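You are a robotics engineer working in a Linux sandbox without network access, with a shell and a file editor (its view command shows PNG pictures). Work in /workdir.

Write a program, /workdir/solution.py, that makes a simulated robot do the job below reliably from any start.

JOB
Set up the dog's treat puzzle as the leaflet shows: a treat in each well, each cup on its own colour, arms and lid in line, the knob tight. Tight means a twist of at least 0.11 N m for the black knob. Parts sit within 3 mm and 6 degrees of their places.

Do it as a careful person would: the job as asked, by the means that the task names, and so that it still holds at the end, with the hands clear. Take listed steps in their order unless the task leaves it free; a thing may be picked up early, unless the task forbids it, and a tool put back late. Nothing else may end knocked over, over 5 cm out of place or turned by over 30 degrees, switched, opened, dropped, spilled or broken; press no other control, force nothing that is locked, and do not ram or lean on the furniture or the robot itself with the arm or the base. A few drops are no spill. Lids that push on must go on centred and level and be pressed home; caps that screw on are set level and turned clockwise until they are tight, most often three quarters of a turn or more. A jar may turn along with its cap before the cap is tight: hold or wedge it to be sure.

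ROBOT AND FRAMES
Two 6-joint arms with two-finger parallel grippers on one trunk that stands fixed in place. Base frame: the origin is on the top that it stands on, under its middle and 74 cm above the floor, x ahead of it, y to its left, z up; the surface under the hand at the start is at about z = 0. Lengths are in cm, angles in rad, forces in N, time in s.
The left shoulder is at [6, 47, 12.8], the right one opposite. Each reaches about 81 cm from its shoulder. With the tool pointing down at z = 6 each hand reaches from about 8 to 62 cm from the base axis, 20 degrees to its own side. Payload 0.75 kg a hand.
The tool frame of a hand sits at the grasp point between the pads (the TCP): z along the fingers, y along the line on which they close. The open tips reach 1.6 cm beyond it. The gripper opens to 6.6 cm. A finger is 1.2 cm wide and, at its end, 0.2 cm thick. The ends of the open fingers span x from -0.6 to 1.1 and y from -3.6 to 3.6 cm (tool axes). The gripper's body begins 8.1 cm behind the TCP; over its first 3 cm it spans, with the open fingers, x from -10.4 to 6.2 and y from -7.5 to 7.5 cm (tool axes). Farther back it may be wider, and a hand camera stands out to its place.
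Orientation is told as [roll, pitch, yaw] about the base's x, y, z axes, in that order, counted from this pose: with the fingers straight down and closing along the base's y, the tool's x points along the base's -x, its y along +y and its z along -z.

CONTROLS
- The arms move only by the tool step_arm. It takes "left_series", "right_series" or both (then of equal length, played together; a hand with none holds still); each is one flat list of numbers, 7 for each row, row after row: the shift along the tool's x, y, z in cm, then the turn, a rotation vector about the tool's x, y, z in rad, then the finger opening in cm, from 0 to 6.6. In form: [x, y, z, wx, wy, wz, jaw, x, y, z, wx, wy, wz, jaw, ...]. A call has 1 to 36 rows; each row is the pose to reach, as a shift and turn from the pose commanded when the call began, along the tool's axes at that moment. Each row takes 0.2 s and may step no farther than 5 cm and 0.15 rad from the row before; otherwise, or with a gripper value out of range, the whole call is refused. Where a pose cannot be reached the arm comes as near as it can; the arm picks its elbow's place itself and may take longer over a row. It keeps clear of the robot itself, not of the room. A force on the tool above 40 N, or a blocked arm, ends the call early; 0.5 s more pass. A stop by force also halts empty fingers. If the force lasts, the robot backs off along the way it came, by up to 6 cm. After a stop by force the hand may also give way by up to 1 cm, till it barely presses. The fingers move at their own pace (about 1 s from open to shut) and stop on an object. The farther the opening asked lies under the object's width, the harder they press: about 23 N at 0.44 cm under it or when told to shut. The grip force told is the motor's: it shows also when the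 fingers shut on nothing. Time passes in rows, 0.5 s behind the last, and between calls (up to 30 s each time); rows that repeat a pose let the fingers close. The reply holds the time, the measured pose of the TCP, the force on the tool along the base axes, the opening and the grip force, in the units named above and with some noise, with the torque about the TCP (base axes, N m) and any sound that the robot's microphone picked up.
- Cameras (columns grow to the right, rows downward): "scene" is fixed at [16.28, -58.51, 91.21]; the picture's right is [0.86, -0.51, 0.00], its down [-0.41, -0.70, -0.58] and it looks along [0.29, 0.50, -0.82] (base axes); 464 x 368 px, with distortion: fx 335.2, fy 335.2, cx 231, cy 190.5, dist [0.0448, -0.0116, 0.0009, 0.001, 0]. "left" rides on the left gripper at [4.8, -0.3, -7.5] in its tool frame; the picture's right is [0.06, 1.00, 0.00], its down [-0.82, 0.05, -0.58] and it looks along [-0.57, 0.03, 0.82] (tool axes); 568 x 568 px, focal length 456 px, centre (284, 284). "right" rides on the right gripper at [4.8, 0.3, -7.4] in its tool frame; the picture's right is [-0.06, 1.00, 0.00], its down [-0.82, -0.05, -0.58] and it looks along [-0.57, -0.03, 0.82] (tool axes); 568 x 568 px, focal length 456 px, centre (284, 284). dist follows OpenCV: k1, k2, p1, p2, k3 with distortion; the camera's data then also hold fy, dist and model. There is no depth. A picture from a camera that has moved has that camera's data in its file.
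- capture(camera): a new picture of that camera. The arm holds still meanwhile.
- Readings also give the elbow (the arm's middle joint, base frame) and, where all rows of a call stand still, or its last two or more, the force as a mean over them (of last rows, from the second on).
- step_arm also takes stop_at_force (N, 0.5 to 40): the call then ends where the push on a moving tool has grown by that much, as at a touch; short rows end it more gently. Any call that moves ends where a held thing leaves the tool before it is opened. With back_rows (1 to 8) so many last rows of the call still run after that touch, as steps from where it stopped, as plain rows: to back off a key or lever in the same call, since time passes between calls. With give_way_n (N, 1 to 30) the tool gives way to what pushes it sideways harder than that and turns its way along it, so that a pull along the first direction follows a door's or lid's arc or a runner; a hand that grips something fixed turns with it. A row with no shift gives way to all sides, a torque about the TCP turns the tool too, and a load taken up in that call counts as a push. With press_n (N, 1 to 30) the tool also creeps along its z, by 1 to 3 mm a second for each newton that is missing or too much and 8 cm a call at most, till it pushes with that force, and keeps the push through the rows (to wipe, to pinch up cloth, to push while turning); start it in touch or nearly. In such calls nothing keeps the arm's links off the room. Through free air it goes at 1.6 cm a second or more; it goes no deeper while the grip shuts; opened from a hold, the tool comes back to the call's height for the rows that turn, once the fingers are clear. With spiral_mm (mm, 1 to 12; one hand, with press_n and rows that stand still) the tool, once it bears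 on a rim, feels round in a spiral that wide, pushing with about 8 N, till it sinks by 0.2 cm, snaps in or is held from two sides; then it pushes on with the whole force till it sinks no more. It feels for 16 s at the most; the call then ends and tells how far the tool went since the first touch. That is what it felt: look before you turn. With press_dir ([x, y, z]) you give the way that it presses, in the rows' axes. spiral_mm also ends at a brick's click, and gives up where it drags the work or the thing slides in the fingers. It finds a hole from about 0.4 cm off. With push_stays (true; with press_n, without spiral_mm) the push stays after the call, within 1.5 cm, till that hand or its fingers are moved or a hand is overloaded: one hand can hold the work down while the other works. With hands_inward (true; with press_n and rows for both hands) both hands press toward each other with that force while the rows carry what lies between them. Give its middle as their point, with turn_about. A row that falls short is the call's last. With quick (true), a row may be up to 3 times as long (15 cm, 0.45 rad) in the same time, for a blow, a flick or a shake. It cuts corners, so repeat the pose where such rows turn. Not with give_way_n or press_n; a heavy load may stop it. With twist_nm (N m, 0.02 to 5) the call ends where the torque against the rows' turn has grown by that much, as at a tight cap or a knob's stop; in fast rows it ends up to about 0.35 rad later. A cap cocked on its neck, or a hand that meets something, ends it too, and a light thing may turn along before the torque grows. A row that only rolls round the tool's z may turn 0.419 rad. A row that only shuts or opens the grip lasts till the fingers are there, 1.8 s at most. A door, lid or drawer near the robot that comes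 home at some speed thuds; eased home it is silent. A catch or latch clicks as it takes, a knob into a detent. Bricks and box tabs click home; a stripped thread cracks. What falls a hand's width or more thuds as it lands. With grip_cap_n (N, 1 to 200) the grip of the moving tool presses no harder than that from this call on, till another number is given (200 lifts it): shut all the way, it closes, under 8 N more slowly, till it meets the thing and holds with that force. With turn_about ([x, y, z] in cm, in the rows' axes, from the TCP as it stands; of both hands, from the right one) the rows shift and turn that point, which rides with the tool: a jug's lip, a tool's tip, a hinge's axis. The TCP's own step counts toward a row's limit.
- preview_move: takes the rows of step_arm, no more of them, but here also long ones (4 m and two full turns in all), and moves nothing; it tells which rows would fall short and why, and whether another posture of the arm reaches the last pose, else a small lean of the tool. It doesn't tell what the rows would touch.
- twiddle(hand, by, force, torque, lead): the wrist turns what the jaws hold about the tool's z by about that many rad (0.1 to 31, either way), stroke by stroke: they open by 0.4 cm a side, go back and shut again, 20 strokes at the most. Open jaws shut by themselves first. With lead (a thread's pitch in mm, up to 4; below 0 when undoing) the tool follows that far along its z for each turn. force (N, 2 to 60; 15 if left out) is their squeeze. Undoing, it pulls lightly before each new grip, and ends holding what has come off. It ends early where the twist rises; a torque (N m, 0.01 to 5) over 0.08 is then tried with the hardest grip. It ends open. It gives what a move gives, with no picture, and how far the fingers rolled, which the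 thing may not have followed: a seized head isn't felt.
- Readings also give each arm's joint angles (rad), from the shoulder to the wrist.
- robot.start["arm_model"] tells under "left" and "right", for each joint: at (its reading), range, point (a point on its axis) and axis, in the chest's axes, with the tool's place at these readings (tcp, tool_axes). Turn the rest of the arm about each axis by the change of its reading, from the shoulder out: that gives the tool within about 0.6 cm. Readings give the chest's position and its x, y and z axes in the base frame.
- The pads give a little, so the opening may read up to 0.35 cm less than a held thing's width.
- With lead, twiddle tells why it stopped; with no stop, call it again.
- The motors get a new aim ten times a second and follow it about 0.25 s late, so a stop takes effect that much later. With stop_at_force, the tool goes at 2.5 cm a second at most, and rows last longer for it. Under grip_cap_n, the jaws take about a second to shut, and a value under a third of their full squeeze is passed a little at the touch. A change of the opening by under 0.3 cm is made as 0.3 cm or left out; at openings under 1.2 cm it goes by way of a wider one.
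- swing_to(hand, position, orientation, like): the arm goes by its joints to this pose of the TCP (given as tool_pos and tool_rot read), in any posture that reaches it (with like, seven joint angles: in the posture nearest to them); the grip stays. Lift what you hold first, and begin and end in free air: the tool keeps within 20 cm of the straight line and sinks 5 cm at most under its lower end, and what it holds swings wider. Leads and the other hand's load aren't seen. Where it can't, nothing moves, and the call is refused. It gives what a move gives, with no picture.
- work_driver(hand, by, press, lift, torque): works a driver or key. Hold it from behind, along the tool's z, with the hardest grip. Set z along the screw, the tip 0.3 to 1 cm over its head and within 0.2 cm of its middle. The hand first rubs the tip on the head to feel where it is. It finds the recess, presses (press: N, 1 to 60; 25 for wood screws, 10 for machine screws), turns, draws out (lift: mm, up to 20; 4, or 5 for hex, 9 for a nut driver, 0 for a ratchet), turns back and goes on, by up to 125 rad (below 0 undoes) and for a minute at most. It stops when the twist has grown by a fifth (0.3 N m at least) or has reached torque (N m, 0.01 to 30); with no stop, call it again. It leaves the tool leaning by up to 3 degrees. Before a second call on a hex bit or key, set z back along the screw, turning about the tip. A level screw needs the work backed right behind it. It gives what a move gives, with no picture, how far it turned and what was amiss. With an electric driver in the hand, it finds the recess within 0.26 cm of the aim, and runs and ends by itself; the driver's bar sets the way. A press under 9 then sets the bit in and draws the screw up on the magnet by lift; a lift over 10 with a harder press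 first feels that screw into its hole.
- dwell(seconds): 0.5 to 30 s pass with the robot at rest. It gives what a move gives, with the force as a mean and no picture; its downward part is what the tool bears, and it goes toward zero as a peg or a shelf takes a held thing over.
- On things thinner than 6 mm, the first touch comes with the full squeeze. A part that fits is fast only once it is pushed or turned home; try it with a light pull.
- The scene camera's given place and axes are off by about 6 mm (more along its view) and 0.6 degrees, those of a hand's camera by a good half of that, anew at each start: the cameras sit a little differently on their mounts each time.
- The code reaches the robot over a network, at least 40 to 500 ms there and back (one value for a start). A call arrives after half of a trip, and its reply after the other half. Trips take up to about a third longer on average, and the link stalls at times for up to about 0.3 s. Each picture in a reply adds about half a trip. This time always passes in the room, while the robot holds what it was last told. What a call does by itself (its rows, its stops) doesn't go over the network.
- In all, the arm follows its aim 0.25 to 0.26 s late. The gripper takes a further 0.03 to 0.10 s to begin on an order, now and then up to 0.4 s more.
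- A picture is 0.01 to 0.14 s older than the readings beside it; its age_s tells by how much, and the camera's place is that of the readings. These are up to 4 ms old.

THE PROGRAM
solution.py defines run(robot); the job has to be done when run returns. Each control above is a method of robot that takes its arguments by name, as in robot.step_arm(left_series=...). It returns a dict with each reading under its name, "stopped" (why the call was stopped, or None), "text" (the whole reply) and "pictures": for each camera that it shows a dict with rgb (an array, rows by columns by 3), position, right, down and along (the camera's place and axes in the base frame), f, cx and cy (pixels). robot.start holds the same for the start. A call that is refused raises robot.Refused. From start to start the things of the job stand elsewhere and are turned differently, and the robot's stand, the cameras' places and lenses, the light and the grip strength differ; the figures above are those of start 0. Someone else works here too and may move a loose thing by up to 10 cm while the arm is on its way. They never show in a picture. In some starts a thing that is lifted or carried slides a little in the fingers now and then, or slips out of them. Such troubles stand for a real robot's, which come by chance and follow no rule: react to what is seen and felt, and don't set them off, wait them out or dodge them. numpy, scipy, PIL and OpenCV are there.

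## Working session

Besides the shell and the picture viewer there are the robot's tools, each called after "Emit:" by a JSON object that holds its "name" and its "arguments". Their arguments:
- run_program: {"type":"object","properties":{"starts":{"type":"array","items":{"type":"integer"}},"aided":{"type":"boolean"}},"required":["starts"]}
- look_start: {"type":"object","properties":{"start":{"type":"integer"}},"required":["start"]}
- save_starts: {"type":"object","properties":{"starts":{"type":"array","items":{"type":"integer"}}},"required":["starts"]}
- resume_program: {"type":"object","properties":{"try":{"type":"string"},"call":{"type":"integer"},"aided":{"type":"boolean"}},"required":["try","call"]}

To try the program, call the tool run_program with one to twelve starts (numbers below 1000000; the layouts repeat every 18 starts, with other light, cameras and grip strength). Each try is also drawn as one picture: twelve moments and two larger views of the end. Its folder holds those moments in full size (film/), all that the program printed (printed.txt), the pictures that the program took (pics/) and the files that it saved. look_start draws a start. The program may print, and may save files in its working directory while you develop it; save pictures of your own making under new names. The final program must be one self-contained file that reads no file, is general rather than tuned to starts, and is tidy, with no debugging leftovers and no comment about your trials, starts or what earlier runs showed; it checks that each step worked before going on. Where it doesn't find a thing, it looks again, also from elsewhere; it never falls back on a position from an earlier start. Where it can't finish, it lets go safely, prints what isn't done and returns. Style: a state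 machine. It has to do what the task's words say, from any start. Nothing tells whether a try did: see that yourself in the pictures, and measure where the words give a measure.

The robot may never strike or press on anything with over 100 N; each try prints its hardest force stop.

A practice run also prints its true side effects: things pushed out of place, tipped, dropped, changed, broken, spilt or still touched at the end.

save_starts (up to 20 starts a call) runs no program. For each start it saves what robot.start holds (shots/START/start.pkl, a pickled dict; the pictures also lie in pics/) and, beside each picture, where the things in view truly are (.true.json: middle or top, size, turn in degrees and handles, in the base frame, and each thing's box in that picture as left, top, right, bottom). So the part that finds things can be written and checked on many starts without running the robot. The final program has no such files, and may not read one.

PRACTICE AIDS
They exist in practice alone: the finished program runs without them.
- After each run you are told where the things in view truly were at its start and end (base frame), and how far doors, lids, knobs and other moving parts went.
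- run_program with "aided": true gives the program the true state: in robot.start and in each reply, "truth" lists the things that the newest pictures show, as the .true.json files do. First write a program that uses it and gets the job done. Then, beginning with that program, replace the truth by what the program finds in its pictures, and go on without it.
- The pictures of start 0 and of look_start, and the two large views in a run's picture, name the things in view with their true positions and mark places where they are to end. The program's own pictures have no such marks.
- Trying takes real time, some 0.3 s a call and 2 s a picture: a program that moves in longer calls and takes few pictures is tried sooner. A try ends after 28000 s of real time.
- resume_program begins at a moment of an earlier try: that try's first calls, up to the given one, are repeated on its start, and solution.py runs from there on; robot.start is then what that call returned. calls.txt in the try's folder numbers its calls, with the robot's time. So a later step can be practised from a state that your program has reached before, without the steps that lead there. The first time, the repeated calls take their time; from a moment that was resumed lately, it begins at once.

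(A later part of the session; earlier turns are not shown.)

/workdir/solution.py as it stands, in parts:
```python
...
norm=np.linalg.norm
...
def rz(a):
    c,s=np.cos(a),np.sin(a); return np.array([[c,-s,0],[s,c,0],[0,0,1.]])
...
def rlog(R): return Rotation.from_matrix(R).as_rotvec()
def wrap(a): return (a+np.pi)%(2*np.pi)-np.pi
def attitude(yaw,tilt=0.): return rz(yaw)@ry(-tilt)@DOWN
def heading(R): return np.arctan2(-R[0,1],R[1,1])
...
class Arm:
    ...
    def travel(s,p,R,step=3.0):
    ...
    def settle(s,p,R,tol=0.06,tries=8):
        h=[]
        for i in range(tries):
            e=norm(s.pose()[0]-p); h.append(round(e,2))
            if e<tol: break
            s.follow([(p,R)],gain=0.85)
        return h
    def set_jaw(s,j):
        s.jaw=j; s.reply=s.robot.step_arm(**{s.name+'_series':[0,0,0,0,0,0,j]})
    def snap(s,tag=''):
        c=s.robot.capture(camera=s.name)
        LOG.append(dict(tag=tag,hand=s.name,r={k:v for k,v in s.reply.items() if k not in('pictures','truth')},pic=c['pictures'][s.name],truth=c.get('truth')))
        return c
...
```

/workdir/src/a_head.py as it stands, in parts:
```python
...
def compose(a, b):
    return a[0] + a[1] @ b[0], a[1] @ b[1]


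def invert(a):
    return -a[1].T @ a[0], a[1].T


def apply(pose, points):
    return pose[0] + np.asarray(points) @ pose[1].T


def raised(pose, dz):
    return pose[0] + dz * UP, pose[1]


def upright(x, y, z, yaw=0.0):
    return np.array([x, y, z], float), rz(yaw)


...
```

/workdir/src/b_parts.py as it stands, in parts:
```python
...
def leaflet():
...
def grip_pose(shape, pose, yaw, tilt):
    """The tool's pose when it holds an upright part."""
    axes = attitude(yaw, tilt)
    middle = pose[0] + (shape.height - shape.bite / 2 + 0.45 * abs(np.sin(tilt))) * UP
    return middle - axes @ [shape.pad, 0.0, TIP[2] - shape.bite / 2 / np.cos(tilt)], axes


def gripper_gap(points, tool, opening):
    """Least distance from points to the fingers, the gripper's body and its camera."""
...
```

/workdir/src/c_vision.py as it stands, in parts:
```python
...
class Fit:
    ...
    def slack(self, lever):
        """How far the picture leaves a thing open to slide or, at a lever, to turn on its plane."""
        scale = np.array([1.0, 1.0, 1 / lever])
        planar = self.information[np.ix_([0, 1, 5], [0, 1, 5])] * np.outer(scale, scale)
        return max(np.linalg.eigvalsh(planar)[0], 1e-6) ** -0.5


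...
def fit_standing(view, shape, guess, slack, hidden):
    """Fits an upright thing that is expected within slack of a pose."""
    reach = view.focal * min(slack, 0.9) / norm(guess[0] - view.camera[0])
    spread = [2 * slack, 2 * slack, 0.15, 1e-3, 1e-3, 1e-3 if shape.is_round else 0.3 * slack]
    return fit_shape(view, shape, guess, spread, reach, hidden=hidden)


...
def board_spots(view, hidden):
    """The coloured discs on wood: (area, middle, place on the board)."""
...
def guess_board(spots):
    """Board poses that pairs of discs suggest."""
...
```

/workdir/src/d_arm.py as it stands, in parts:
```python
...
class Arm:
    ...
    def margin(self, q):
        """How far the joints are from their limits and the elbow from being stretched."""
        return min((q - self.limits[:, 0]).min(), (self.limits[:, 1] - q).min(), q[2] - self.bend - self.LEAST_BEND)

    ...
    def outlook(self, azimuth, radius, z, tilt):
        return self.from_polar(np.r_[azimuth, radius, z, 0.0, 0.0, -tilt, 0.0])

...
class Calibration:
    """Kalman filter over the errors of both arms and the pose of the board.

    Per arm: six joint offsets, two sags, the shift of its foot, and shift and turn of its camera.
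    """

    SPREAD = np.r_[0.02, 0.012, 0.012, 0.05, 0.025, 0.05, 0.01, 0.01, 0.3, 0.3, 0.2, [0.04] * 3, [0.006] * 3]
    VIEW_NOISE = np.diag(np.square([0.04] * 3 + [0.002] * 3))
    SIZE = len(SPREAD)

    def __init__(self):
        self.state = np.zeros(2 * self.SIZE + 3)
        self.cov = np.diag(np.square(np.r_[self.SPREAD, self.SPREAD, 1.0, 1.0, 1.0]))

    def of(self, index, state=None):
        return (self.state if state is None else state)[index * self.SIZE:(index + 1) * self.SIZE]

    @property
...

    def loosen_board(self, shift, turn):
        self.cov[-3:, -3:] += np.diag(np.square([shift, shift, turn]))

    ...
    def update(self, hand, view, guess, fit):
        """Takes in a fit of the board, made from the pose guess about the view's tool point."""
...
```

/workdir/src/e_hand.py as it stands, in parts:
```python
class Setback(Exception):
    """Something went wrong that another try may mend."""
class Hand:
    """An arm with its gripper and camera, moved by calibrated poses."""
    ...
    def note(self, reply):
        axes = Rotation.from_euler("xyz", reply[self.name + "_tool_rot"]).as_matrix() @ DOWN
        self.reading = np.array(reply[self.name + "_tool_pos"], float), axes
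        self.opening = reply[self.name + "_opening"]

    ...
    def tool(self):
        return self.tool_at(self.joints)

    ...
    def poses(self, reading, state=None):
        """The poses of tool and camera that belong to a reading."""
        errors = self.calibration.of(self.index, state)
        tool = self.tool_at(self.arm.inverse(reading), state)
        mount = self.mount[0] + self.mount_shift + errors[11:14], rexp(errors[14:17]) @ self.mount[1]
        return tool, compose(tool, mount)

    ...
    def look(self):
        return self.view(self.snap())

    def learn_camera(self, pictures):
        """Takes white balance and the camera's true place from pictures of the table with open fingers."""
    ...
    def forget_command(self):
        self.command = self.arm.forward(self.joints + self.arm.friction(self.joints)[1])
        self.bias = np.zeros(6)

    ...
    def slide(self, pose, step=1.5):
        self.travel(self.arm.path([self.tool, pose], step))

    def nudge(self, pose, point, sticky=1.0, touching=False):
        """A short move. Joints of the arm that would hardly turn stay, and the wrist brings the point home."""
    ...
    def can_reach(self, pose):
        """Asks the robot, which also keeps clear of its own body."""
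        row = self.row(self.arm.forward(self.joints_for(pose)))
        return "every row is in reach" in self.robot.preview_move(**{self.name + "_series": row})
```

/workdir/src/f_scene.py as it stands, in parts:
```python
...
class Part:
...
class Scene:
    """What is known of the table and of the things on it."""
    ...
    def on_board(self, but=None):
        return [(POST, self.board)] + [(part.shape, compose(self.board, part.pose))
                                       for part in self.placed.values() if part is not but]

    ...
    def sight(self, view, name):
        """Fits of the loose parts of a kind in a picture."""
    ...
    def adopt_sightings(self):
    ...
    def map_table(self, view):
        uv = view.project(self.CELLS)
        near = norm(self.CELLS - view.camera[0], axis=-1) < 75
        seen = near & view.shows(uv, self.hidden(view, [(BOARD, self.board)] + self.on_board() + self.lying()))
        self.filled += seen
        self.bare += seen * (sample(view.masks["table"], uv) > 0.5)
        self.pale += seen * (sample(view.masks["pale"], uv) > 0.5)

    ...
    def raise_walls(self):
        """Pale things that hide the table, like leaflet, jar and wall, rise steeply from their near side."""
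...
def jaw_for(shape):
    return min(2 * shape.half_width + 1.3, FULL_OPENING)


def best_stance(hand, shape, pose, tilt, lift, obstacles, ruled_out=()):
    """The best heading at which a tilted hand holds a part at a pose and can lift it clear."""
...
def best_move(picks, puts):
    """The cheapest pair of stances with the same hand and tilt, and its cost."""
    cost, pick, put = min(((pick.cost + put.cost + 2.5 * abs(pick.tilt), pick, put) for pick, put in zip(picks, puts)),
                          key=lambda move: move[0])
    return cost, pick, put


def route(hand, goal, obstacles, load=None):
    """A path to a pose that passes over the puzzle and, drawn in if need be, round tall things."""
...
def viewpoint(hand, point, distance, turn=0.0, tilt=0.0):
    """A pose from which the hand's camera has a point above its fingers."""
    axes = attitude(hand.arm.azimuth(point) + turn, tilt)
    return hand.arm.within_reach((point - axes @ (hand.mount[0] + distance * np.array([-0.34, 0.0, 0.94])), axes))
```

```bash
cd /workdir && cat > src/g_job.py <<'E'
# ---------------------------------------------------------------- the job

class GiveUp(Exception):
    """The job can't be finished."""


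class Job:
    """The state machine: each state is a method that returns the next one."""

    SURVEY = (0.45, 0.0, -0.45, -0.9, -1.35)        # azimuths, counted towards the arm's own side
    BOARD_VIEWS = ((30, 0.0, -0.1), (24, 0.9, 0.1), (33, -0.9, -0.15), (22, -0.4, 0.2), (27, 0.45, -0.25))
    TRIES = 8

    def __init__(self, robot):
        self.robot = robot
        self.calibration = Calibration()
        self.hands = [Hand(robot, i, name, self.calibration) for i, name in enumerate(("left", "right"))]
        self.scene = Scene(self.calibration)
        self.steps = leaflet()
        self.step = self.part = self.stance = self.spot = None
        self.held, self.knows_board, self.setbacks = False, False, 0
        self.ruled_out, self.pictures = [], []

    def run(self):
        state = self.survey
        while state:
            try:
                state = state()
            except (Setback, self.robot.Refused) as trouble:
                print(trouble)
                self.setbacks += 1
                state = self.recover
            except GiveUp as reason:
                print("Not done:", reason)
                return

    # helpers for all states

    def go(self, hand, pose):
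        for other in self.hands:
            if other is not hand:
                self.park(other)
        hand.travel(route(hand, pose, self.obstacles(), self.load_of(hand)))

    def park(self, hand):
        pose = hand.arm.outlook(0.3 * hand.arm.side, 22, 30, -0.2)
        if norm(pose[0] - hand.tool[0]) > 5:
            hand.travel(route(hand, pose, self.obstacles(), self.load_of(hand)))

    def obstacles(self):
        return self.scene.obstacles() if self.knows_board else self.scene.walls

    def load_of(self, hand):
        return self.part if self.held and self.stance.hand is hand else None

    def looks(self, places):
        """Pictures from those of the places (hand, pose) that are safe to go to."""
        for hand, pose in places:
            if hand.margin(pose) > -0.03 and pose[0][2] > 16 and gripper_gap(self.obstacles(), pose, FULL_OPENING) > 3:
                self.go(hand, pose)
                yield hand, hand.look()

    def places_round(self, point, hands):
        return [(hand, viewpoint(hand, point, *view)) for hand in hands for view in self.BOARD_VIEWS]

    def places_anywhere(self, hands):
        return [(hand, hand.arm.outlook(azimuth * hand.arm.side, radius, z, tilt))
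                for radius, z, tilt, shift in ((24, 28, -0.25, 0.0), (38, 28, -0.3, -0.22), (22, 26, -0.55, 0.2))
                for hand in hands for azimuth in np.add(self.SURVEY, shift)]

    def hidden_for_board(self, hand, view):
        load = self.load_of(hand)
        things = self.scene.on_board() + [(load.shape, compose(view.tool, load.pose))] * bool(load) if load else []
        return self.scene.hidden(view, things or self.scene.on_board())

    def see_board(self, hand, view, spots=None):
        """Fits the board in a picture and learns from it; None if it isn't seen well."""
        hidden, board = self.hidden_for_board(hand, view), self.scene.board

        def attempts():
            if self.knows_board:
                yield board, [0.5, 0.5, 0.3, 0.01, 0.01, 0.03], 14
            if spots is not None:
                spots.extend(board_spots(view, hidden))
                for guess in list(guess_board(spots))[:4]:
                    yield guess, [3, 3, 1.5, 0.1, 0.1, 0.2], 28

        for guess, spread, reach in attempts():
            fit = fit_shape(view, BOARD, guess, spread, reach, pivot=view.tool[0], hidden=hidden)
            if fit.match > 0.8 and fit.seen > (0.08 if guess is board else 0.3):
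                if self.calibration.update(hand, view, fit, self.knows_board):
                    self.knows_board = True
                    return fit
        return None

    def find_board(self, hands):
        spots = []
        places = self.places_round(self.scene.board[0], hands) * self.knows_board + self.places_anywhere(hands)
        for hand, view in self.looks(places):
            fit = self.see_board(hand, view, spots)
            if fit and fit.slack(10.0) < 0.05:
                return
        raise GiveUp("the board can't be found")

    # states: getting to know the table

    def survey(self):
        for hand in self.hands:
            self.park(hand)
        self.pictures = []
        for hand in self.hands:
            pictures = []
            for azimuth in self.SURVEY:
                self.go(hand, hand.arm.outlook(azimuth * hand.arm.side, 22, 30, -0.2))
                pictures.append(hand.snap())
            if not hand.learn_camera(pictures):
                raise Setback(f"the {hand.name} camera doesn't show its fingers well")
            self.pictures += [(hand, picture) for picture in pictures]
            for picture in pictures:
                self.see_board(hand, hand.view(picture), [])
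        return self.calibrate

    def calibrate(self):
        if not self.knows_board:
            self.find_board(self.hands)
        for hand in reversed(self.hands):
            good = 0
            for distance, turn, tilt in self.BOARD_VIEWS + ((36, 0.3, 0.0), (36, -0.3, -0.2), (28, 1.4, 0.0)):
                for _, view in self.looks([(hand, viewpoint(hand, self.scene.board[0], distance, turn, tilt))]):
                    good += self.see_board(hand, view, []) is not None
                if good == 5:
                    break
            if good < 3:
                self.find_board([hand])
                raise Setback(f"the {hand.name} hand has seen too little of the board")
        return self.take_stock

    def take_stock(self):
        views = [hand.view(picture) for hand, picture in self.pictures]
        for view in views:
            self.scene.take_stock(view, SHAPES)
        sightings = self.scene.sightings
        self.scene.adopt_sightings()
        for view in views:
            self.scene.map_table(view)
        self.scene.raise_walls()
        self.scene.loose, self.scene.sightings = [], sightings
        self.scene.adopt_sightings()
        return self.next_step

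    # states: one step of the leaflet

    def next_step(self):
        todo = [step for step in self.steps if step not in self.scene.placed]
        if not todo:
            return self.finish
        self.step, self.setbacks, self.ruled_out = todo[0], 0, []
        return self.locate

    def candidates(self):
        return [part for part in self.scene.loose if part.name == self.step.name]

    def locate(self):
        if not self.candidates():
            places = self.places_anywhere(self.hands)
            if self.part and self.part.name == self.step.name:
                near = min(self.hands, key=lambda hand: norm(hand.arm.shoulder - self.part.pose[0]))
                places = self.places_round(self.part.pose[0], [near]) + places
            for _, view in self.looks(places):
                self.scene.take_stock(view, [self.step.name])
                self.scene.adopt_sightings()
                if self.candidates():
                    break
            else:
                raise GiveUp(f"no {self.step.name} can be found")
        return self.plan

    def stances(self, shape, pose, lift, obstacles):
        return [best_stance(hand, shape, pose, tilt, lift, obstacles, self.ruled_out)
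                for hand in self.hands for tilt in TILTS]

    def target(self):
        """Where the part is to be let go, and the height from which it has to go straight down."""
        if self.spot:
            return self.spot, 1.0
        shape, seat = SHAPES[self.step.name], self.scene.seat(self.step)
        return raised(seat, max(0.0, self.step.rim + 0.12 + shape.bite - shape.height - seat[0][2])), self.step.entry

    def put_stances(self, obstacles):
        pose, entry = self.target()
        return self.stances(SHAPES[self.step.name], pose, entry + 1.0 - pose[0][2], obstacles)

    def resting_place(self, picks, puts, obstacles):
        """The best spot on the table to set the part down at and take it anew: (cost, pick, spot)."""
        shape, room = self.part.shape, self.scene.room(self.part)
        spots = []
        for i, j in np.argwhere(room[::2, ::2] > shape.half_width + 1.0) * 2:
            for yaw in [0.0] if shape.is_round else np.arange(6) * np.pi / 6:
                ends = np.outer([-1, 1], rz(yaw)[:2, 0]) * (shape.half_length - shape.half_width) + [i, j]
                if ndimage.map_coordinates(room, ends.T, order=1).min() > shape.half_width + 1.0:
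                    spot = upright(*self.scene.CELLS[i, j], yaw)
                    reach = max(min(norm(stance.hand.arm.shoulder - spot[0]) for stance in stances if stance.hand)
                                for stances in (picks, puts))
                    spots.append((max(reach, 50.0) - 0.5 * min(room[i, j], 7.0), spot))
        best = np.inf, None, None
        for _, spot in sorted(spots, key=lambda spot: spot[0])[:40]:
            there = self.stances(shape, spot, 3.0, obstacles)
            cost, pick, _ = best_move(picks, there)
            best = min(best, (cost + best_move(there, puts)[0], pick, spot), key=lambda way: way[0])
        return best

    def plan(self):
        self.spot = None
        shoulder = self.hands[1].arm.shoulder
        for self.part in sorted(self.candidates(), key=lambda part: norm(part.pose[0] - shoulder)):
            obstacles = self.scene.obstacles(but=self.part)
            picks = self.stances(self.part.shape, self.part.pose, self.part.shape.bite + 2.0, obstacles)
            puts = self.put_stances(obstacles)
            if not any(stance.hand for stance in puts):
                raise GiveUp(f"no hand can bring the {self.step.name} {self.step.where}")
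            if not any(stance.hand for stance in picks):
                continue
            cost, self.stance, _ = best_move(picks, puts)
            if cost > 4.0:
                detour, pick, spot = self.resting_place(picks, puts, obstacles)
                if detour + 1.5 < cost:
                    cost, self.stance, self.spot = detour, pick, spot
            if cost < np.inf:
                return self.approach
        raise GiveUp(f"no hand can take the {self.step.name}")

    def pick_pose(self):
        yaw = self.stance.yaw
        if not self.part.shape.is_round:
            yaw += wrap(heading(self.part.pose[1]) - yaw, np.pi)
        return grip_pose(self.part.shape, self.part.pose, yaw, self.stance.tilt)

    def approach(self):
        hand, part, shape = self.stance.hand, self.part, self.part.shape
        hand.jaw = jaw_for(shape)
        self.go(hand, raised(self.pick_pose(), shape.bite + 4.5))
        if not hand.can_reach(self.pick_pose()):
            self.ruled_out.append((hand.name, self.pick_pose()))
            return self.plan
        fits = list(self.scene.sight(hand.look(), part.name))
        if not fits:
            self.scene.loose = [other for other in self.scene.loose if other.name != part.name]
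            raise Setback(f"the {part.name} isn't where it was")
        was, part.pose = part.pose, min((fit.pose for fit in fits), key=lambda pose: norm(pose[0] - part.pose[0]))
        if part.name == "treat" and norm(part.pose[0] - was[0]) > 1.5:
            self.scene.loose = [other for other in self.scene.loose if other.name != "treat"]
            self.scene.loose += [Part("treat", fit.pose) for fit in fits]
        turned_by = 0.0 if shape.is_round else abs(wrap(heading(part.pose[1]) - heading(was[1]), np.pi))
        return self.plan if norm(part.pose[0] - was[0]) > 1.5 or turned_by > 0.15 else self.grasp

    def grasp(self):
        hand, part, shape = self.stance.hand, self.part, self.part.shape
        hand.nudge(raised(self.pick_pose(), shape.bite + 1.2), TIP)
        view = hand.look()
        fit = fit_standing(view, shape, part.pose, 0.4, view.hidden)
        if fit.match < 0.55 or norm(fit.twist[:3]) > 0.6:
            raise Setback(f"the {part.name} has moved")
        part.pose = fit.pose
        hand.settle(raised(self.pick_pose(), shape.bite + 0.5), TIP, 0.12, 0.35)
        hand.nudge(raised(self.pick_pose(), 0.4), TIP)
        hand.settle(self.pick_pose(), TIP, 0.08, 0.1)
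        hand.set_jaw(0.0, grip_cap_n=shape.squeeze)
        if not self.grips():
            raise Setback(f"the fingers missed the {part.name}")
        lever = (shape.height - shape.bite / 2) * UP
        middle = apply(invert(hand.tool), part.pose[0] + lever) * [1.0, 0.0, 1.0]
        axes = attitude(0.0, np.arcsin(hand.tool[1][2, 0] * -1)).T
        self.scene.loose.remove(part)
        part.pose, self.held = (middle - axes @ lever, axes), True
        hand.slide(raised(hand.tool, 2.5))
        self.see_load(hand.look())
        return self.carry

    def grips(self):
        return -0.55 < self.stance.hand.opening - 2 * self.part.shape.half_width < 0.3

    def see_load(self, view):
        """Measures how the part sits in the fingers."""
        if not self.grips():
            raise Setback(f"the {self.part.name} has slipped out")
        shape = self.part.shape
        guess = compose(view.tool, self.part.pose)
        pivot = apply(guess, (shape.height - shape.bite / 2) * UP)
        spread = [0.3, 0.05, 0.08, 0.003, 0.003 if shape.is_round else 0.03, 0.003 if shape.is_round else 0.01]
        fit = fit_shape(view, shape, guess, spread, 20, view.tool[1], pivot)
        if fit.match > 0.6:
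            self.part.pose = compose(invert(view.tool), fit.pose)
        return fit.match > 0.6

    def tool_over(self, z):
        """The tool's pose with the part upright over its target, its underside at a height."""
        pose, yaw = self.target()[0], self.stance.yaw
        if not self.part.shape.is_round:
            yaw += wrap(heading(pose[1]) - yaw, np.pi)
        return compose(upright(*pose[0][:2], z, yaw), invert(self.part.pose))

    def carry(self):
        hand, tilt = self.stance.hand, self.stance.tilt
        (pose, entry), obstacles = self.target(), self.scene.obstacles()
        put = best_stance(hand, self.part.shape, pose, tilt, entry + 0.7 - pose[0][2], obstacles, self.ruled_out)
        if not put.hand:
            raise GiveUp("no way to put it")
        self.stance = put
        self.go(hand, self.tool_over(entry + 4.5))
        if not hand.can_reach(self.tool_over(pose[0][2])):
            self.ruled_out.append((hand.name, self.tool_over(pose[0][2])))
            return self.carry
        view = hand.look()
        self.see_load(view)
        if not self.spot:
            fit = self.see_board(hand, view)
            if fit is None or fit.slack(10.0) > 0.1:
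                self.find_board([hand])
                self.go(hand, self.tool_over(entry + 4.5))
            if norm(self.target()[0][0] - pose[0]) > 1.0:
                return self.carry
        return self.lower

    def underside(self):
        return compose(self.stance.hand.tool, self.part.pose)[0][2]

    def lower(self):
        hand, point, entry = self.stance.hand, self.part.pose[0], self.target()[1]
        hand.nudge(self.tool_over(entry + 1.3), point)
        view = hand.look()
        self.see_load(view)
        if not self.spot:
            self.see_board(hand, view)
        point, bottom = self.part.pose[0], self.target()[0][0][2]
        hand.nudge(self.tool_over(entry + 0.4), point)
        hand.settle(self.tool_over(entry + 0.4), point, 0.04, 0.2)
        if self.part.name == "knob" and not self.spot:
            return self.screw
        heights = [z for z in entry - np.array([0.7, 2.0, 3.5, 5.0, 6.5]) if z > bottom + 0.6]
        for z in heights + [bottom + 0.25, bottom - 0.05]:
            hand.nudge(self.tool_over(z), point, touching=True)
            if self.underside() - z > 0.45:
                hand.slide(self.tool_over(entry + 1.0))
                raise Setback(f"the {self.part.name} doesn't go down")
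        return self.release

    def release(self):
        hand, part = self.stance.hand, self.part
        pose = compose(hand.tool, part.pose)
        hand.set_jaw(jaw_for(part.shape))
        self.held = False
        part.pose = upright(*pose[0][:2], 0.0 if self.spot else self.step.seat[2], heading(pose[1]))
        hand.slide(raised(hand.tool, max(part.shape.bite + 5.0, self.target()[1] + 3 - pose[0][2])))
        if self.spot:
            self.scene.loose.append(part)
            return self.plan
        part.pose = compose(invert(self.scene.board), part.pose)
        self.scene.placed[self.step] = part
        return self.check

    def inspect(self, step, view):
        """Fits a placed part in a picture."""
        part = self.scene.placed[step]
        shape = SUNK_TREAT if part.name == "treat" else part.shape
        above = [(other, pose) for other, pose in self.scene.on_board(but=part) if other is POST]
        spread = [0.3, 0.3, 0.15, 0.003, 0.003, 0.003 if shape.is_round else 0.1]
        return fit_shape(view, shape, compose(self.scene.board, part.pose), spread, 9,
                         hidden=self.scene.hidden(view, above))

    def check(self):
        hand = self.stance.hand
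        view = hand.look()
        self.see_board(hand, view)
        fit = self.inspect(self.step, view)
        if fit.match > 0.5:
            self.part.pose = compose(invert(self.scene.board), fit.pose)
        return self.next_step

    def screw(self):
        hand, point = self.stance.hand, self.part.pose[0]
        for z in np.arange(POST_TOP - 0.1, 8.9, -0.25):
            hand.nudge(self.tool_over(z), point, touching=True)
            print("knob", round(z, 2), round(self.underside(), 2))
            if self.underside() - z > 0.3:
                break
        for _ in range(3):
            reply = self.robot.twiddle(hand=hand.name, by=20.0, force=15, torque=0.16, lead=1.25)
            hand.note(reply)
            hand.forget_command()
            print(reply["stopped"], reply["text"][:420], self.underside())
            if reply["stopped"] or "tight" in reply["text"]:
                break
        return self.release

    def recover(self):
        if self.setbacks > self.TRIES:
            raise GiveUp("too many setbacks")
        if self.step is None:
            return self.survey
        hand = self.stance.hand
        if self.held and self.grips():
            return self.carry
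        if self.held:
            self.held, self.part.pose = False, upright(*hand.tool[0][:2], 0.0)
        hand.set_jaw(jaw_for(self.part.shape))
        hand.slide(raised(hand.tool, 4.0))
        return self.locate

    def finish(self):
        for hand in self.hands:
            self.park(hand)


def run(robot):
    Job(robot).run()
E
python3 - <<'E'
s=open('/workdir/src/d_arm.py').read()
a=s.index('    def loosen_board')
s=s[:a]+'''    def update(self, hand, view, fit, known):
        """Takes in a fit of the board, made about the view's tool point; False if it makes no sense."""
        pivot, camera = view.tool[0], view.camera
        weight = fit.information @ np.linalg.inv(np.eye(6) + self.VIEW_NOISE @ fit.information)

        def miss(state):
            x, y, yaw = state[-3:]
            expected = compose(camera, compose(invert(hand.poses(view.reading, state)[1]), upright(x, y, 0.0, yaw)))
            change = compose(fit.pose, invert(expected))
            return np.r_[apply(change, pivot) - pivot, rlog(change[1])]

        for has_moved in (False, True)[not known:]:
            prior, cov = self.state.copy(), self.cov.copy()
            if has_moved:
                prior[-3:] = *fit.pose[0][:2], heading(fit.pose[1])
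            cov[-3:, -3:] += np.diag(np.square([5.0, 5.0, 0.3] if has_moved else self.BOARD_DRIFT))
            state, firmness = prior, np.linalg.inv(cov)
            for _ in range(2):
                residual = miss(state)
                slope = np.column_stack([(residual - miss(state + 1e-4 * e)) / 1e-4 for e in np.eye(len(state))])
                cov = np.linalg.inv(firmness + slope.T @ weight @ slope)
                state = prior + cov @ slope.T @ weight @ (residual + slope @ (state - prior))
            residual = miss(state)
            self.strain = residual @ weight @ residual + (state - prior) @ firmness @ (state - prior)
            if self.strain < 50:
                self.state, self.cov = state, (cov + cov.T) / 2
                view.tool, view.camera = hand.poses(view.reading)
                return True
        return False


'''
s=s.replace('''    SIZE = len(SPREAD)
''','''    BOARD_DRIFT = (0.05, 0.05, 0.002)
    SIZE = len(SPREAD)
''')
open('/workdir/src/d_arm.py','w').write(s)
E
cat > dev/hooks.py <<'E'


# ======== development hooks ========
import pickle as _pk, time as _tm, traceback as _tb
np.set_printoptions(precision=2, suppress=True, linewidth=200)
_L = []; _V = []; _T = {}; _N = [0]; _S = []
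def _log(*a):
    _L.append('%4d ' % _N[0] + ' '.join(str(x) for x in a))
class _Rob:
    def __init__(s, r): s.r = r; s.start = r.start; s.Refused = r.Refused
    def __getattr__(s, n):
        f = getattr(s.r, n)
        def g(**k):
            out = f(**k); _N[0] += 1
            if n == 'capture': out['pictures'][k['camera']]['call'] = _N[0]
            if out.get('truth'): _T['last'] = out['truth']
            if n not in ('capture', 'preview_move'):
                _T['time'] = out.get('time')
                t = out['text']; odd = [l for l in t.split('\n') if not l.startswith(('time', 'left_', 'right_', 'chest', 'truth')) and l.strip()]
                if odd: _log('   TEXT', n, ' / '.join(odd)[:400])
            elif n == 'preview_move' and 'every row is in reach' not in out: _log('   PREVIEW', out['text'][:300])
            return out
        return g
def _flat(o, memo):
    if id(o) in memo: return ('ref', id(o))
    if isinstance(o, (list, tuple)): return ('seq', type(o).__name__, [_flat(x, memo) for x in o])
    if isinstance(o, dict): return ('dict', [(_flat(k, memo), _flat(v, memo)) for k, v in o.items() if not (isinstance(k, str) and k == 'rgb')])
    if isinstance(o, _Rob): return ('robot',)
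    if type(o).__name__ in ('Job', 'Hand', 'Arm', 'Calibration', 'Scene', 'Part', 'Step', 'Stance'):
        memo[id(o)] = o; return ('obj', id(o), type(o).__name__, _flat(o.__dict__, memo))
    if isinstance(o, np.ndarray):
        if o.size > 3000: return ('val', _big.setdefault(o.tobytes(), o.copy()))
        return ('val', o.copy())
    return ('val', o)
_big = {}
def _unflat(f, robot, memo):
    k = f[0]
    if k == 'ref': return memo[f[1]]
    if k == 'seq': return {'list': list, 'tuple': tuple}[f[1]](_unflat(x, robot, memo) for x in f[2])
    if k == 'dict': return {_unflat(a, robot, memo): _unflat(b, robot, memo) for a, b in f[1]}
    if k == 'robot': return robot
    if k == 'obj':
        o = memo[f[1]] = object.__new__(globals()[f[2]]); o.__dict__.update(_unflat(f[3], robot, memo)); return o
    return f[1].copy() if isinstance(f[1], np.ndarray) else f[1]
def _wrap(cls, name, after=None, before=None):
    if not hasattr(cls, name): return
    f = getattr(cls, name)
    def g(s, *a, **k):
        b = before(s, *a, **k) if before else None
        out = f(s, *a, **k)
        if after: after(s, out, b, *a, **k)
        return out
    g.__name__ = name; setattr(cls, name, g)
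_J = []
def _state(name):
    def before(j):
        if not _J: _J.append(j)
        if not _OFF: _S.append((_N[0], name, _flat(j, {})))
        st = j.stance
        _log(name.upper(), '%s %s' % (j.step.name, j.step.where) if name == 'locate' else '', ('%s yaw %.2f tilt %.2f cost %.2f spot %s' % (st.hand.name, st.yaw, st.tilt, st.cost, j.spot and j.spot[0])) if name in ('approach', 'lower') else '')
    _wrap(Job, name, before=before)
_OFF = False
for _n in _STATES: _state(_n)
def _ff(f): return 'None' if f is None else 'seen %.2f match %.2f tw %s %s' % (f.seen, f.match, f.twist[:3], np.degrees(f.twist[3:]).round(1))
_F = []
_fs = fit_shape
def fit_shape(view, shape, *a, **k):
    f = _fs(view, shape, *a, **k); _F[:] = [f]
    if hasattr(view, 'rec'): view.rec['fits'].append((next((n for n, s in {**SHAPES, 'board': BOARD, 'sunk': SUNK_TREAT}.items() if s is shape), None), f.pose, f.match, f.seen, view.camera))
    return f
def _view(h, v, b, pic):
    v.rec = dict(call=pic.get('call'), hand=h.name, pic={k: x for k, x in pic.items() if k != 'rgb'}, gains=h.gains, reading=v.reading, tool=v.tool, camera=v.camera, opening=h.opening, fits=[], truth=_T.get('last')); _V.append(v.rec)
_wrap(Hand, 'view', _view)
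_wrap(Hand, 'learn_camera', lambda h, o, b, p: _log('  camera', h.name, o, h.gains, h.mount_shift))
_wrap(Hand, 'settle', lambda h, o, b, pose, point, *a, **k: _log('  settle n=%d' % (_N[0] - b), apply(pose, point) - apply(h.tool, point), 'bias', (h.bias * 1000).round(0)), lambda h, *a, **k: _N[0])
_wrap(Hand, 'nudge', lambda h, o, b, pose, point, *a, **k: _log('    nudge', 'z %.2f' % apply(pose, point)[2], 'miss', apply(pose, point) - apply(h.tool, point), 'ang %.1f' % np.degrees(norm(rlog(pose[1].T @ h.tool[1]))), 'T' * bool(k.get('touching'))))
_wrap(Hand, 'set_jaw', lambda h, o, b, *a, **k: _log('  jaw', a, k, h.opening))
_wrap(Job, 'see_board', lambda j, o, b, *a, **k: _log('  board', a[0].name, 'OK' if o else 'FAIL', _ff(_F[0] if _F else None), 'slack %.3f' % _F[0].slack(10.) if _F else '', 'strain %.0f' % getattr(j.calibration, 'strain', -1), j.calibration.state[-3:-1], '%.1f' % np.degrees(j.calibration.state[-1])), lambda j, *a, **k: _F.clear())
_wrap(Job, 'see_load', lambda j, o, b, *a, **k: _log('  load', o, 'seen %.2f match %.2f' % (_F[0].seen, _F[0].match), 'd', j.part.pose[0] - b[0], np.degrees(rlog(j.part.pose[1] @ b[1].T)).round(1), 'at', j.part.pose[0], 'open', j.stance.hand.opening), lambda j, *a, **k: j.part.pose)
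_wrap(Job, 'inspect', lambda j, o, b, step, *a, **k: _log('  inspect', step.name, 'seen %.2f match %.2f' % (o.seen, o.match), 'off', compose(invert(j.scene.seat(step)), o.pose)[0], 'yaw %.1f' % np.degrees(wrap(heading(o.pose[1]) - heading(j.scene.board[1]), np.pi))))
_wrap(Job, 'take_stock', lambda j, o, b: _log('  stock', [(p.name, p.pose[0].round(1).tolist()) for p in j.scene.loose], len(j.scene.walls)))
_print = print
def print(*a): _log('PRINT', *a); _print('[%d]' % _N[0], *a)
def run(robot):
    r = _Rob(robot); t0 = _tm.time()
    try:
        if _RESUME:
            D = _pk.load(open('/workdir/runs/%s/log.pkl' % _RESUME[0], 'rb'))
            n, name, f = [s for s in D['S'] if s[0] == _RESUME[1]][_RESUME[2] if len(_RESUME) > 2 else -1]
            j = _unflat(f, r, {}); _N[0] = n; j.survey = getattr(j, name); j.run()
        else: Job(r).run()
    except Exception: _log(_tb.format_exc()); _print(_tb.format_exc()[-1500:])
    finally:
        open('log.txt', 'w').write('\n'.join(_L) + '\n'); _pk.dump(dict(V=_V, S=_S), open('log.pkl', 'wb'))
        _print('calls', _N[0], 'robot time', _T.get('time'), 'real %.0f' % (_tm.time() - t0))
E
cat > dev/build.py <<'E'
import sys,re,glob
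src=''.join(open(f).read() for f in sorted(glob.glob('/workdir/src/[a-z]_*.py')))
if 'final' not in sys.argv:
    job=src[src.index('class Job'):]
    states=sorted(set(re.findall(r'(?:return|else|state =) self\.(\w+)(?![\w(.\[])',job))&set(re.findall(r'def (\w+)\(self\)',job)))
    res=[a for a in sys.argv[1:] if a!='final']
    src+='\n_STATES = %r\n_RESUME = %r\n'%(states,[res[0]]+[int(x) for x in res[1:]] if res else None)+open('/workdir/dev/hooks.py').read()
open('/workdir/solution.py','w').write(src)
compile(src,'s','exec'); print(len(src.split('\n')),'lines')
E
python3 dev/build.py && python3 -c "
import solution as s; print(s._STATES)"
```

```text
1548 lines
['approach', 'calibrate', 'carry', 'check', 'finish', 'grasp', 'locate', 'lower', 'next_step', 'plan', 'recover', 'release', 'screw', 'survey', 'take_stock']
```

Emit:
{"name": "run_program", "arguments": {"starts": [2], "aided": true}}

```text
start 2: the program ran to its end; ended at 574 s after 354 calls; force stops 0; side effects: none; picture: runs/008_start2/film.png
truly, at the start (base frame, cm): puzzle board middle [35.0, 0.0, 5.2], turned -90.0 degrees; yellow puzzle cup middle [13.1, -9.9, 1.9], turned -77.0 degrees; blue puzzle cup middle [20.2, -17.9, 1.9], turned 120.0 degrees; green puzzle cup middle [30.2, -21.0, 1.9], turned 87.0 degrees; white spacer middle [50.2, 32.7, 0.5], turned -5.0 degrees; orange puzzle arm middle [42.5, 26.6, 1.2], turned -85.0 degrees; teal puzzle arm middle [25.9, 25.2, 1.2], turned 162.0 degrees; purple puzzle lid middle [20.7, 44.0, 0.6], turned 54.0 degrees; round dog treat middle [40.5, -24.6, 1.2], turned -90.0 degrees; round dog treat middle [40.2, -29.8, 1.2], turned -90.0 degrees; round dog treat middle [40.2, -34.9, 1.2], turned -90.0 degrees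; round dog treat middle [40.0, -40.5, 1.2], turned -90.0 degrees; round dog treat middle [46.0, -24.1, 1.2], turned -90.0 degrees; round dog treat middle [45.5, -29.9, 1.2], turned -90.0 degrees; round dog treat middle [46.0, -35.2, 1.2], turned -90.0 degrees; round dog treat middle [45.9, -40.8, 1.2], turned -90.0 degrees
truly, at the end (base frame, cm): puzzle board middle [35.0, 0.0, 5.2], turned -90.0 degrees; red puzzle cup middle [24.0, -53.9, 1.9], turned 122.0 degrees; yellow puzzle cup middle [13.1, -9.9, 1.9], turned -77.0 degrees; blue puzzle cup middle [20.2, -17.9, 1.9], turned 120.0 degrees; green puzzle cup middle [30.2, -21.0, 1.9], turned 87.0 degrees; orange puzzle arm middle [35.0, 0.0, 4.4], turned -80.0 degrees; teal puzzle arm middle [35.0, 0.0, 6.7], turned 100.0 degrees; purple puzzle lid middle [20.7, 44.0, 0.6], turned 54.0 degrees; round dog treat middle [34.5, 4.8, 6.8], turned -42.0 degrees; round dog treat middle [41.0, -34.8, 1.2], turned -90.0 degrees; round dog treat middle [46.0, -24.1, 1.2], turned -90.0 degrees; round dog treat middle [36.3, -4.5, 7.3], turned -57.0 degrees; round dog treat middle [46.0, -35.2, 1.2], turned -90.0 degrees; round dog treat middle [45.9, -40.8, 1.2], turned -90.0 degrees; black knob middle [48.2, 43.4, 1.4], turned -170.0 degrees; steel treat tray middle [43.0, -32.5, 0.5], turned -90.0 degrees
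[100] the orange arm doesn't go down
[115] the orange arm doesn't go down
[222] the teal arm doesn't go down
[342] the fingers missed the lid
[354] Not done: no hand can take the lid
calls 354 robot time 573.3 real 547
```

```bash
cd /workdir && cut -c1-230 runs/008_start2/log.txt | head -150
```

```text
   0 SURVEY  
   1    TEXT step_arm left joints allow a turn about the tool's z of: [2.967, -2.967]
   2    TEXT step_arm left joints allow a turn about the tool's z of: [2.967, -2.967]
   3    TEXT step_arm right joints allow a turn about the tool's z of: [2.967, -2.967]
   4    TEXT step_arm left joints allow a turn about the tool's z of: [2.967, -2.967]
   6    TEXT step_arm left joints allow a turn about the tool's z of: [2.967, -2.967]
   8    TEXT step_arm left joints allow a turn about the tool's z of: [2.967, -2.967]
  10    TEXT step_arm left joints allow a turn about the tool's z of: [2.967, -2.967]
  12    TEXT step_arm left joints allow a turn about the tool's z of: [2.967, -2.967]
  13   camera left True [0.95 1.01 1.04] [-0.53  0.23  0.06]
  13   board left FAIL None  strain -1 [0. 0.] 0.0
  13   board left FAIL None  strain -1 [0. 0.] 0.0
  13   board left FAIL None  strain -1 [0. 0.] 0.0
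  13   board left OK seen 0.86 match 1.00 tw [ 0.13  2.   -0.31] [-1.8 -0.4 -1.2] slack 0.035 strain 2 [34.98  0.39] -89.2
  13   board left OK seen 0.69 match 1.00 tw [0.12 0.11 0.02] [-0.2  0.1 -0. ] slack 0.042 strain 2 [35.05  0.29] -89.3
  14    TEXT step_arm left joints allow a turn about the tool's z of: [2.967, -2.967]
  15    TEXT step_arm right joints allow a turn about the tool's z of: [2.967, -2.967]
  17    TEXT step_arm right joints allow a turn about the tool's z of: [2.967, -2.967]
  19    TEXT step_arm right joints allow a turn about the tool's z of: [2.967, -2.967]
  21    TEXT step_arm right joints allow a turn about the tool's z of: [2.967, -2.967]
  23    TEXT step_arm right joints allow a turn about the tool's z of: [2.967, -2.967]
  24   camera right True [0.96 1.   1.04] [-0.17  0.04 -0.12]
  24   board right FAIL seen 0.00 match 0.00 tw [0. 0. 0.] [0. 0. 0.] slack 1000.000 strain 2 [35.05  0.29] -89.3
  24   board right FAIL seen 0.00 match 0.00 tw [0. 0. 0.] [0. 0. 0.] slack 1000.000 strain 2 [35.05  0.29] -89.3
  24   board right OK seen 0.31 match 1.00 tw [ 1.   -0.94 -0.28] [-2.1 -0.6 -2.7] slack 0.165 strain 2 [35.32  0.4 ] -89.0
  24   board right OK seen 0.87 match 1.00 tw [-0.98  0.68 -0.06] [-0.2 -1.8 -0.2] slack 0.033 strain 8 [34.7   0.32] -89.7
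  24   board right OK seen 0.59 match 1.00 tw [-0.    0.07 -0.05] [-0.1 -0.1  0. ] slack 0.052 strain 1 [34.68  0.33] -89.7
  24 CALIBRATE  
  25    TEXT step_arm right joints allow a turn about the tool's z of: [2.967, -2.967]
  26   board right OK seen 0.55 match 1.00 tw [ 0.05 -0.1  -0.04] [ 0.1 -0.1  0.1] slack 0.010 strain 1 [34.66  0.28] -89.7
  27    TEXT step_arm right joints allow a turn about the tool's z of: [1.92, -4.014]
  28   board right OK seen 0.68 match 1.00 tw [-0.1   0.16  0.08] [ 0.4 -0.2 -0.1] slack 0.008 strain 6 [34.61  0.32] -89.7
  29    TEXT step_arm right joints allow a turn about the tool's z of: [3.491, -2.618]
  30   board right OK seen 0.72 match 1.00 tw [ 0.03 -0.04  0.02] [-0.1 -0.1  0. ] slack 0.007 strain 2 [34.63  0.28] -89.7
  31    TEXT step_arm right joints allow a turn about the tool's z of: [3.316, -2.618]
  32   board right OK seen 0.67 match 1.00 tw [-0.03  0.    0.01] [-0.  -0.  -0.1] slack 0.010 strain 0 [34.61  0.28] -89.7
  33    TEXT step_arm right joints allow a turn about the tool's z of: [4.363, -1.571]
  34   board right OK seen 0.45 match 1.00 tw [-0.01  0.07  0.06] [-0.2 -0.3  0.1] slack 0.013 strain 2 [34.61  0.3 ] -89.7
  35    TEXT step_arm right joints allow a turn about the tool's z of: [3.316, -2.618]
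  36    TEXT step_arm right joints allow a turn about the tool's z of: [2.967, -2.967]
  37    TEXT step_arm left joints allow a turn about the tool's z of: [2.967, -2.967]
  38    TEXT step_arm left joints allow a turn about the tool's z of: [2.967, -2.967]
  39   board left OK seen 0.53 match 1.00 tw [-0.1  -0.1   0.22] [-0.1  0.4 -0.1] slack 0.010 strain 4 [34.68  0.23] -89.9
  40    TEXT step_arm left joints allow a turn about the tool's z of: [3.316, -2.618]
  41   board left OK seen 0.64 match 1.00 tw [0.13 0.03 0.09] [0.1 0.5 0. ] slack 0.013 strain 4 [34.71  0.24] -89.9
  42    TEXT step_arm left joints allow a turn about the tool's z of: [4.538, -1.396]
  43   board left OK seen 0.43 match 1.00 tw [-0.    0.07  0.08] [-0.5  0.  -0. ] slack 0.011 strain 3 [34.71  0.29] -89.9
  43 TAKE_STOCK  
  43   stock [('red cup', [23.9, -53.7, -0.0]), ('blue cup', [19.9, -17.7, -0.1]), ('treat', [40.0, -40.2, 0.4]), ('treat', [40.1, -34.7, 0.4]), ('green cup', [29.9, -20.8, -0.1]), ('treat', [40.0, -29.5, 0.4]), ('yellow cup', [12
  43 NEXT_STEP  
  43 LOCATE spacer on the post 
  43 PLAN  
  43 APPROACH  left yaw -0.04 tilt 0.00 cost 0.07 spot None
  44    TEXT step_arm left joints allow a turn about the tool's z of: [3.316, -2.793]
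  46 GRASP  
  47    TEXT step_arm left joints allow a turn about the tool's z of: [3.316, -2.793]
  47     nudge z 2.14 miss [-0.08  0.27  0.21] ang 0.1 
  49    TEXT step_arm left joints allow a turn about the tool's z of: [3.316, -2.618]
  49     nudge z 1.42 miss [0.12 0.01 0.12] ang 0.3 
  50    TEXT step_arm left joints allow a turn about the tool's z of: [3.316, -2.618]
  50     nudge z 1.42 miss [ 0.1  -0.03 -0.03] ang 0.5 
  50   settle n=2 [ 0.1  -0.03 -0.03] bias [-0. -4.  2.  7. -4. -3.]
  51    TEXT step_arm left joints allow a turn about the tool's z of: [3.316, -2.618]
  51     nudge z 0.60 miss [ 0.02 -0.    0.08] ang 0.5 
  52    TEXT step_arm left joints allow a turn about the tool's z of: [3.316, -2.618]
  52     nudge z 0.20 miss [ 0.01  0.01 -0.08] ang 0.5 
  52   settle n=1 [ 0.01  0.01 -0.08] bias [-0. -2. -1.  7. -0. -3.]
  53    TEXT step_arm left joints allow a turn about the tool's z of: [3.316, -2.618]
  53   jaw (0.0,) {'grip_cap_n': 15.0} 3.52
  54    TEXT step_arm left joints allow a turn about the tool's z of: [3.316, -2.618]
  55   load True seen 0.72 match 0.67 d [ 0.05 -0.02  0.06] [-0. -0.  0.] at [ 0.29 -0.02  1.69] open 3.52
  55 CARRY  
  56    TEXT step_arm left joints allow a turn about the tool's z of: [2.967, -2.967]
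  58   load False seen 0.72 match 0.53 d [0. 0. 0.] [0. 0. 0.] at [ 0.29 -0.02  1.69] open 3.52
  58   board left OK seen 0.25 match 1.00 tw [-0.02 -0.08 -0.07] [ 0.1  0.2 -0.1] slack 0.015 strain 4 [34.71  0.24] -89.9
  58 LOWER  left yaw -1.02 tilt 0.00 cost 0.06 spot None
  59    TEXT step_arm left joints allow a turn about the tool's z of: [2.967, -2.967]
  59     nudge z 11.60 miss [-0.4  -0.18 -0.  ] ang 0.2 
  60   load False seen 0.72 match 0.49 d [0. 0. 0.] [0. 0. 0.] at [ 0.29 -0.02  1.69] open 3.52
  60   board left OK seen 0.25 match 1.00 tw [ 0.02 -0.12 -0.15] [-0.  -0.  -0.2] slack 0.019 strain 4 [34.7   0.19] -90.0
  61    TEXT step_arm left joints allow a turn about the tool's z of: [2.967, -2.967]
  61     nudge z 10.70 miss [0.08 0.01 0.04] ang 0.5 
  62    TEXT step_arm left joints allow a turn about the tool's z of: [2.967, -2.967]
  62     nudge z 10.70 miss [ 0.07 -0.06 -0.18] ang 0.6 
  63    TEXT step_arm left joints allow a turn about the tool's z of: [2.967, -2.967]
  63     nudge z 10.70 miss [ 0.07 -0.01 -0.12] ang 0.6 
  64    TEXT step_arm left joints allow a turn about the tool's z of: [2.967, -2.967]
  64     nudge z 10.70 miss [-0.01  0.08 -0.04] ang 0.6 
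  65    TEXT step_arm left joints allow a turn about the tool's z of: [2.967, -2.967]
  65     nudge z 10.70 miss [-0.13  0.05  0.32] ang 0.9 
  66    TEXT step_arm left joints allow a turn about the tool's z of: [2.967, -2.967]
  66     nudge z 10.70 miss [ 0.06  0.06 -0.35] ang 0.6 
  67    TEXT step_arm left joints allow a turn about the tool's z of: [2.967, -2.967]
  67     nudge z 10.70 miss [-0.15  0.02 -0.21] ang 0.5 
  67   settle n=6 [-0.15  0.02 -0.21] bias [ 0.  1. -6. -0.  4. -2.]
  68    TEXT step_arm left joints allow a turn about the tool's z of: [2.967, -2.967]
  68     nudge z 9.60 miss [-0.06 -0.12  0.45] ang 0.4 T
  69    TEXT step_arm left joints allow a turn about the tool's z of: [2.967, -2.967]
  69     nudge z 8.30 miss [ 0.08 -0.03 -0.43] ang 0.6 T
  70    TEXT step_arm left joints allow a turn about the tool's z of: [2.967, -2.967]
  70     nudge z 6.80 miss [ 0.12 -0.1  -0.18] ang 0.6 T
  71    TEXT step_arm left joints allow a turn about the tool's z of: [2.967, -2.967]
  71     nudge z 5.30 miss [ 0.13 -0.07 -0.14] ang 0.4 T
  72    TEXT step_arm left joints allow a turn about the tool's z of: [2.967, -2.967]
  72     nudge z 3.80 miss [ 0.14 -0.07 -0.21] ang 0.6 T
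  73    TEXT step_arm left joints allow a turn about the tool's z of: [2.967, -2.967]
  73     nudge z 2.55 miss [ 0.15 -0.07 -0.12] ang 0.4 T
  74    TEXT step_arm left joints allow a turn about the tool's z of: [2.967, -2.967]
  74     nudge z 2.25 miss [ 0.14 -0.04 -0.24] ang 0.3 T
  74 RELEASE  
  75    TEXT step_arm left joints allow a turn about the tool's z of: [2.967, -2.967]
  75   jaw (4.9,) {} 4.91
  76    TEXT step_arm left joints allow a turn about the tool's z of: [2.967, -2.967]
  76 CHECK  
  77   board left OK seen 0.28 match 1.00 tw [ 0.03 -0.01 -0.12] [-0.1  0.  -0.1] slack 0.018 strain 2 [34.69  0.18] -90.0
  77   inspect spacer seen 0.80 match 0.58 off [-0.06 -0.02  0.06] yaw 31.7
  77 NEXT_STEP  
  77 LOCATE orange arm on the post 
  77 PLAN  
  77 APPROACH  left yaw 4.80 tilt 0.00 cost 0.25 spot None
  78    TEXT step_arm left joints allow a turn about the tool's z of: [2.094, -4.014]
  80 GRASP  
  81    TEXT step_arm left joints allow a turn about the tool's z of: [2.094, -4.014]
  81     nudge z 3.38 miss [0.18 0.07 0.25] ang 0.5 
  83    TEXT step_arm left joints allow a turn about the tool's z of: [2.094, -4.014]
  83     nudge z 2.68 miss [-0.03  0.01  0.07] ang 0.4 
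  83   settle n=1 [-0.03  0.01  0.07] bias [-0. -2. -3.  4.  0. -2.]
  84    TEXT step_arm left joints allow a turn about the tool's z of: [2.094, -4.014]
  84     nudge z 0.68 miss [0.03 0.04 0.22] ang 0.3 
  85    TEXT step_arm left joints allow a turn about the tool's z of: [2.094, -4.014]
  85     nudge z 0.28 miss [ 0.    0.06 -0.02] ang 0.3 
  85   settle n=1 [ 0.    0.06 -0.02] bias [-0. -6. -4.  8.  4. -2.]
  86    TEXT step_arm left joints allow a turn about the tool's z of: [2.094, -4.014]
  86   jaw (0.0,) {'grip_cap_n': 20.0} 4.75
  87    TEXT step_arm left joints allow a turn about the tool's z of: [2.094, -4.014]
  88   load True seen 0.65 match 0.84 d [ 0.    0.   -0.03] [ 0.1  0.2 -0.1] at [0.28 0.   1.93] open 4.75
  88 CARRY  
  89    TEXT step_arm left joints allow a turn about the tool's z of: [2.443, -3.491]
  91   load True seen 0.65 match 0.81 d [ 0.01 -0.   -0.01] [ 0.1  0.  -0. ] at [ 0.28 -0.    1.92] open 4.75
  91   board left OK seen 0.08 match 1.00 tw [-0.06  0.04  0.05] [-0.  -0.1  0.1] slack 0.046 strain 1 [34.67  0.19] -90.0
  91 LOWER  left yaw -1.57 tilt 0.00 cost 0.14 spot None
  92    TEXT step_arm left joints allow a turn about the tool's z of: [2.443, -3.491]
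  92     nudge z 11.60 miss [-0.26 -0.24 -0.01] ang 0.3 
  93   load True seen 0.65 match 0.80 d [-0.  0.  0.] [ 0. -0.  0.] at [0.28 0.   1.92] open 4.75
  93   board left OK seen 0.11 match 1.00 tw [-0.06  0.08  0.01] [-0. -0.  0.] slack 0.038 strain 1 [34.64  0.22] -90.0
  94    TEXT step_arm left joints allow a turn about the tool's z of: [2.443, -3.491]
  94     nudge z 10.70 miss [-0.15 -0.06  0.2 ] ang 0.4 
  95    TEXT step_arm left joints allow a turn about the tool's z of: [2.443, -3.491]
  95     nudge z 10.70 miss [ 0.16 -0.09  0.09] ang 0.3 
  96    TEXT step_arm left joints allow a turn about the tool's z of: [2.443, -3.491]
```

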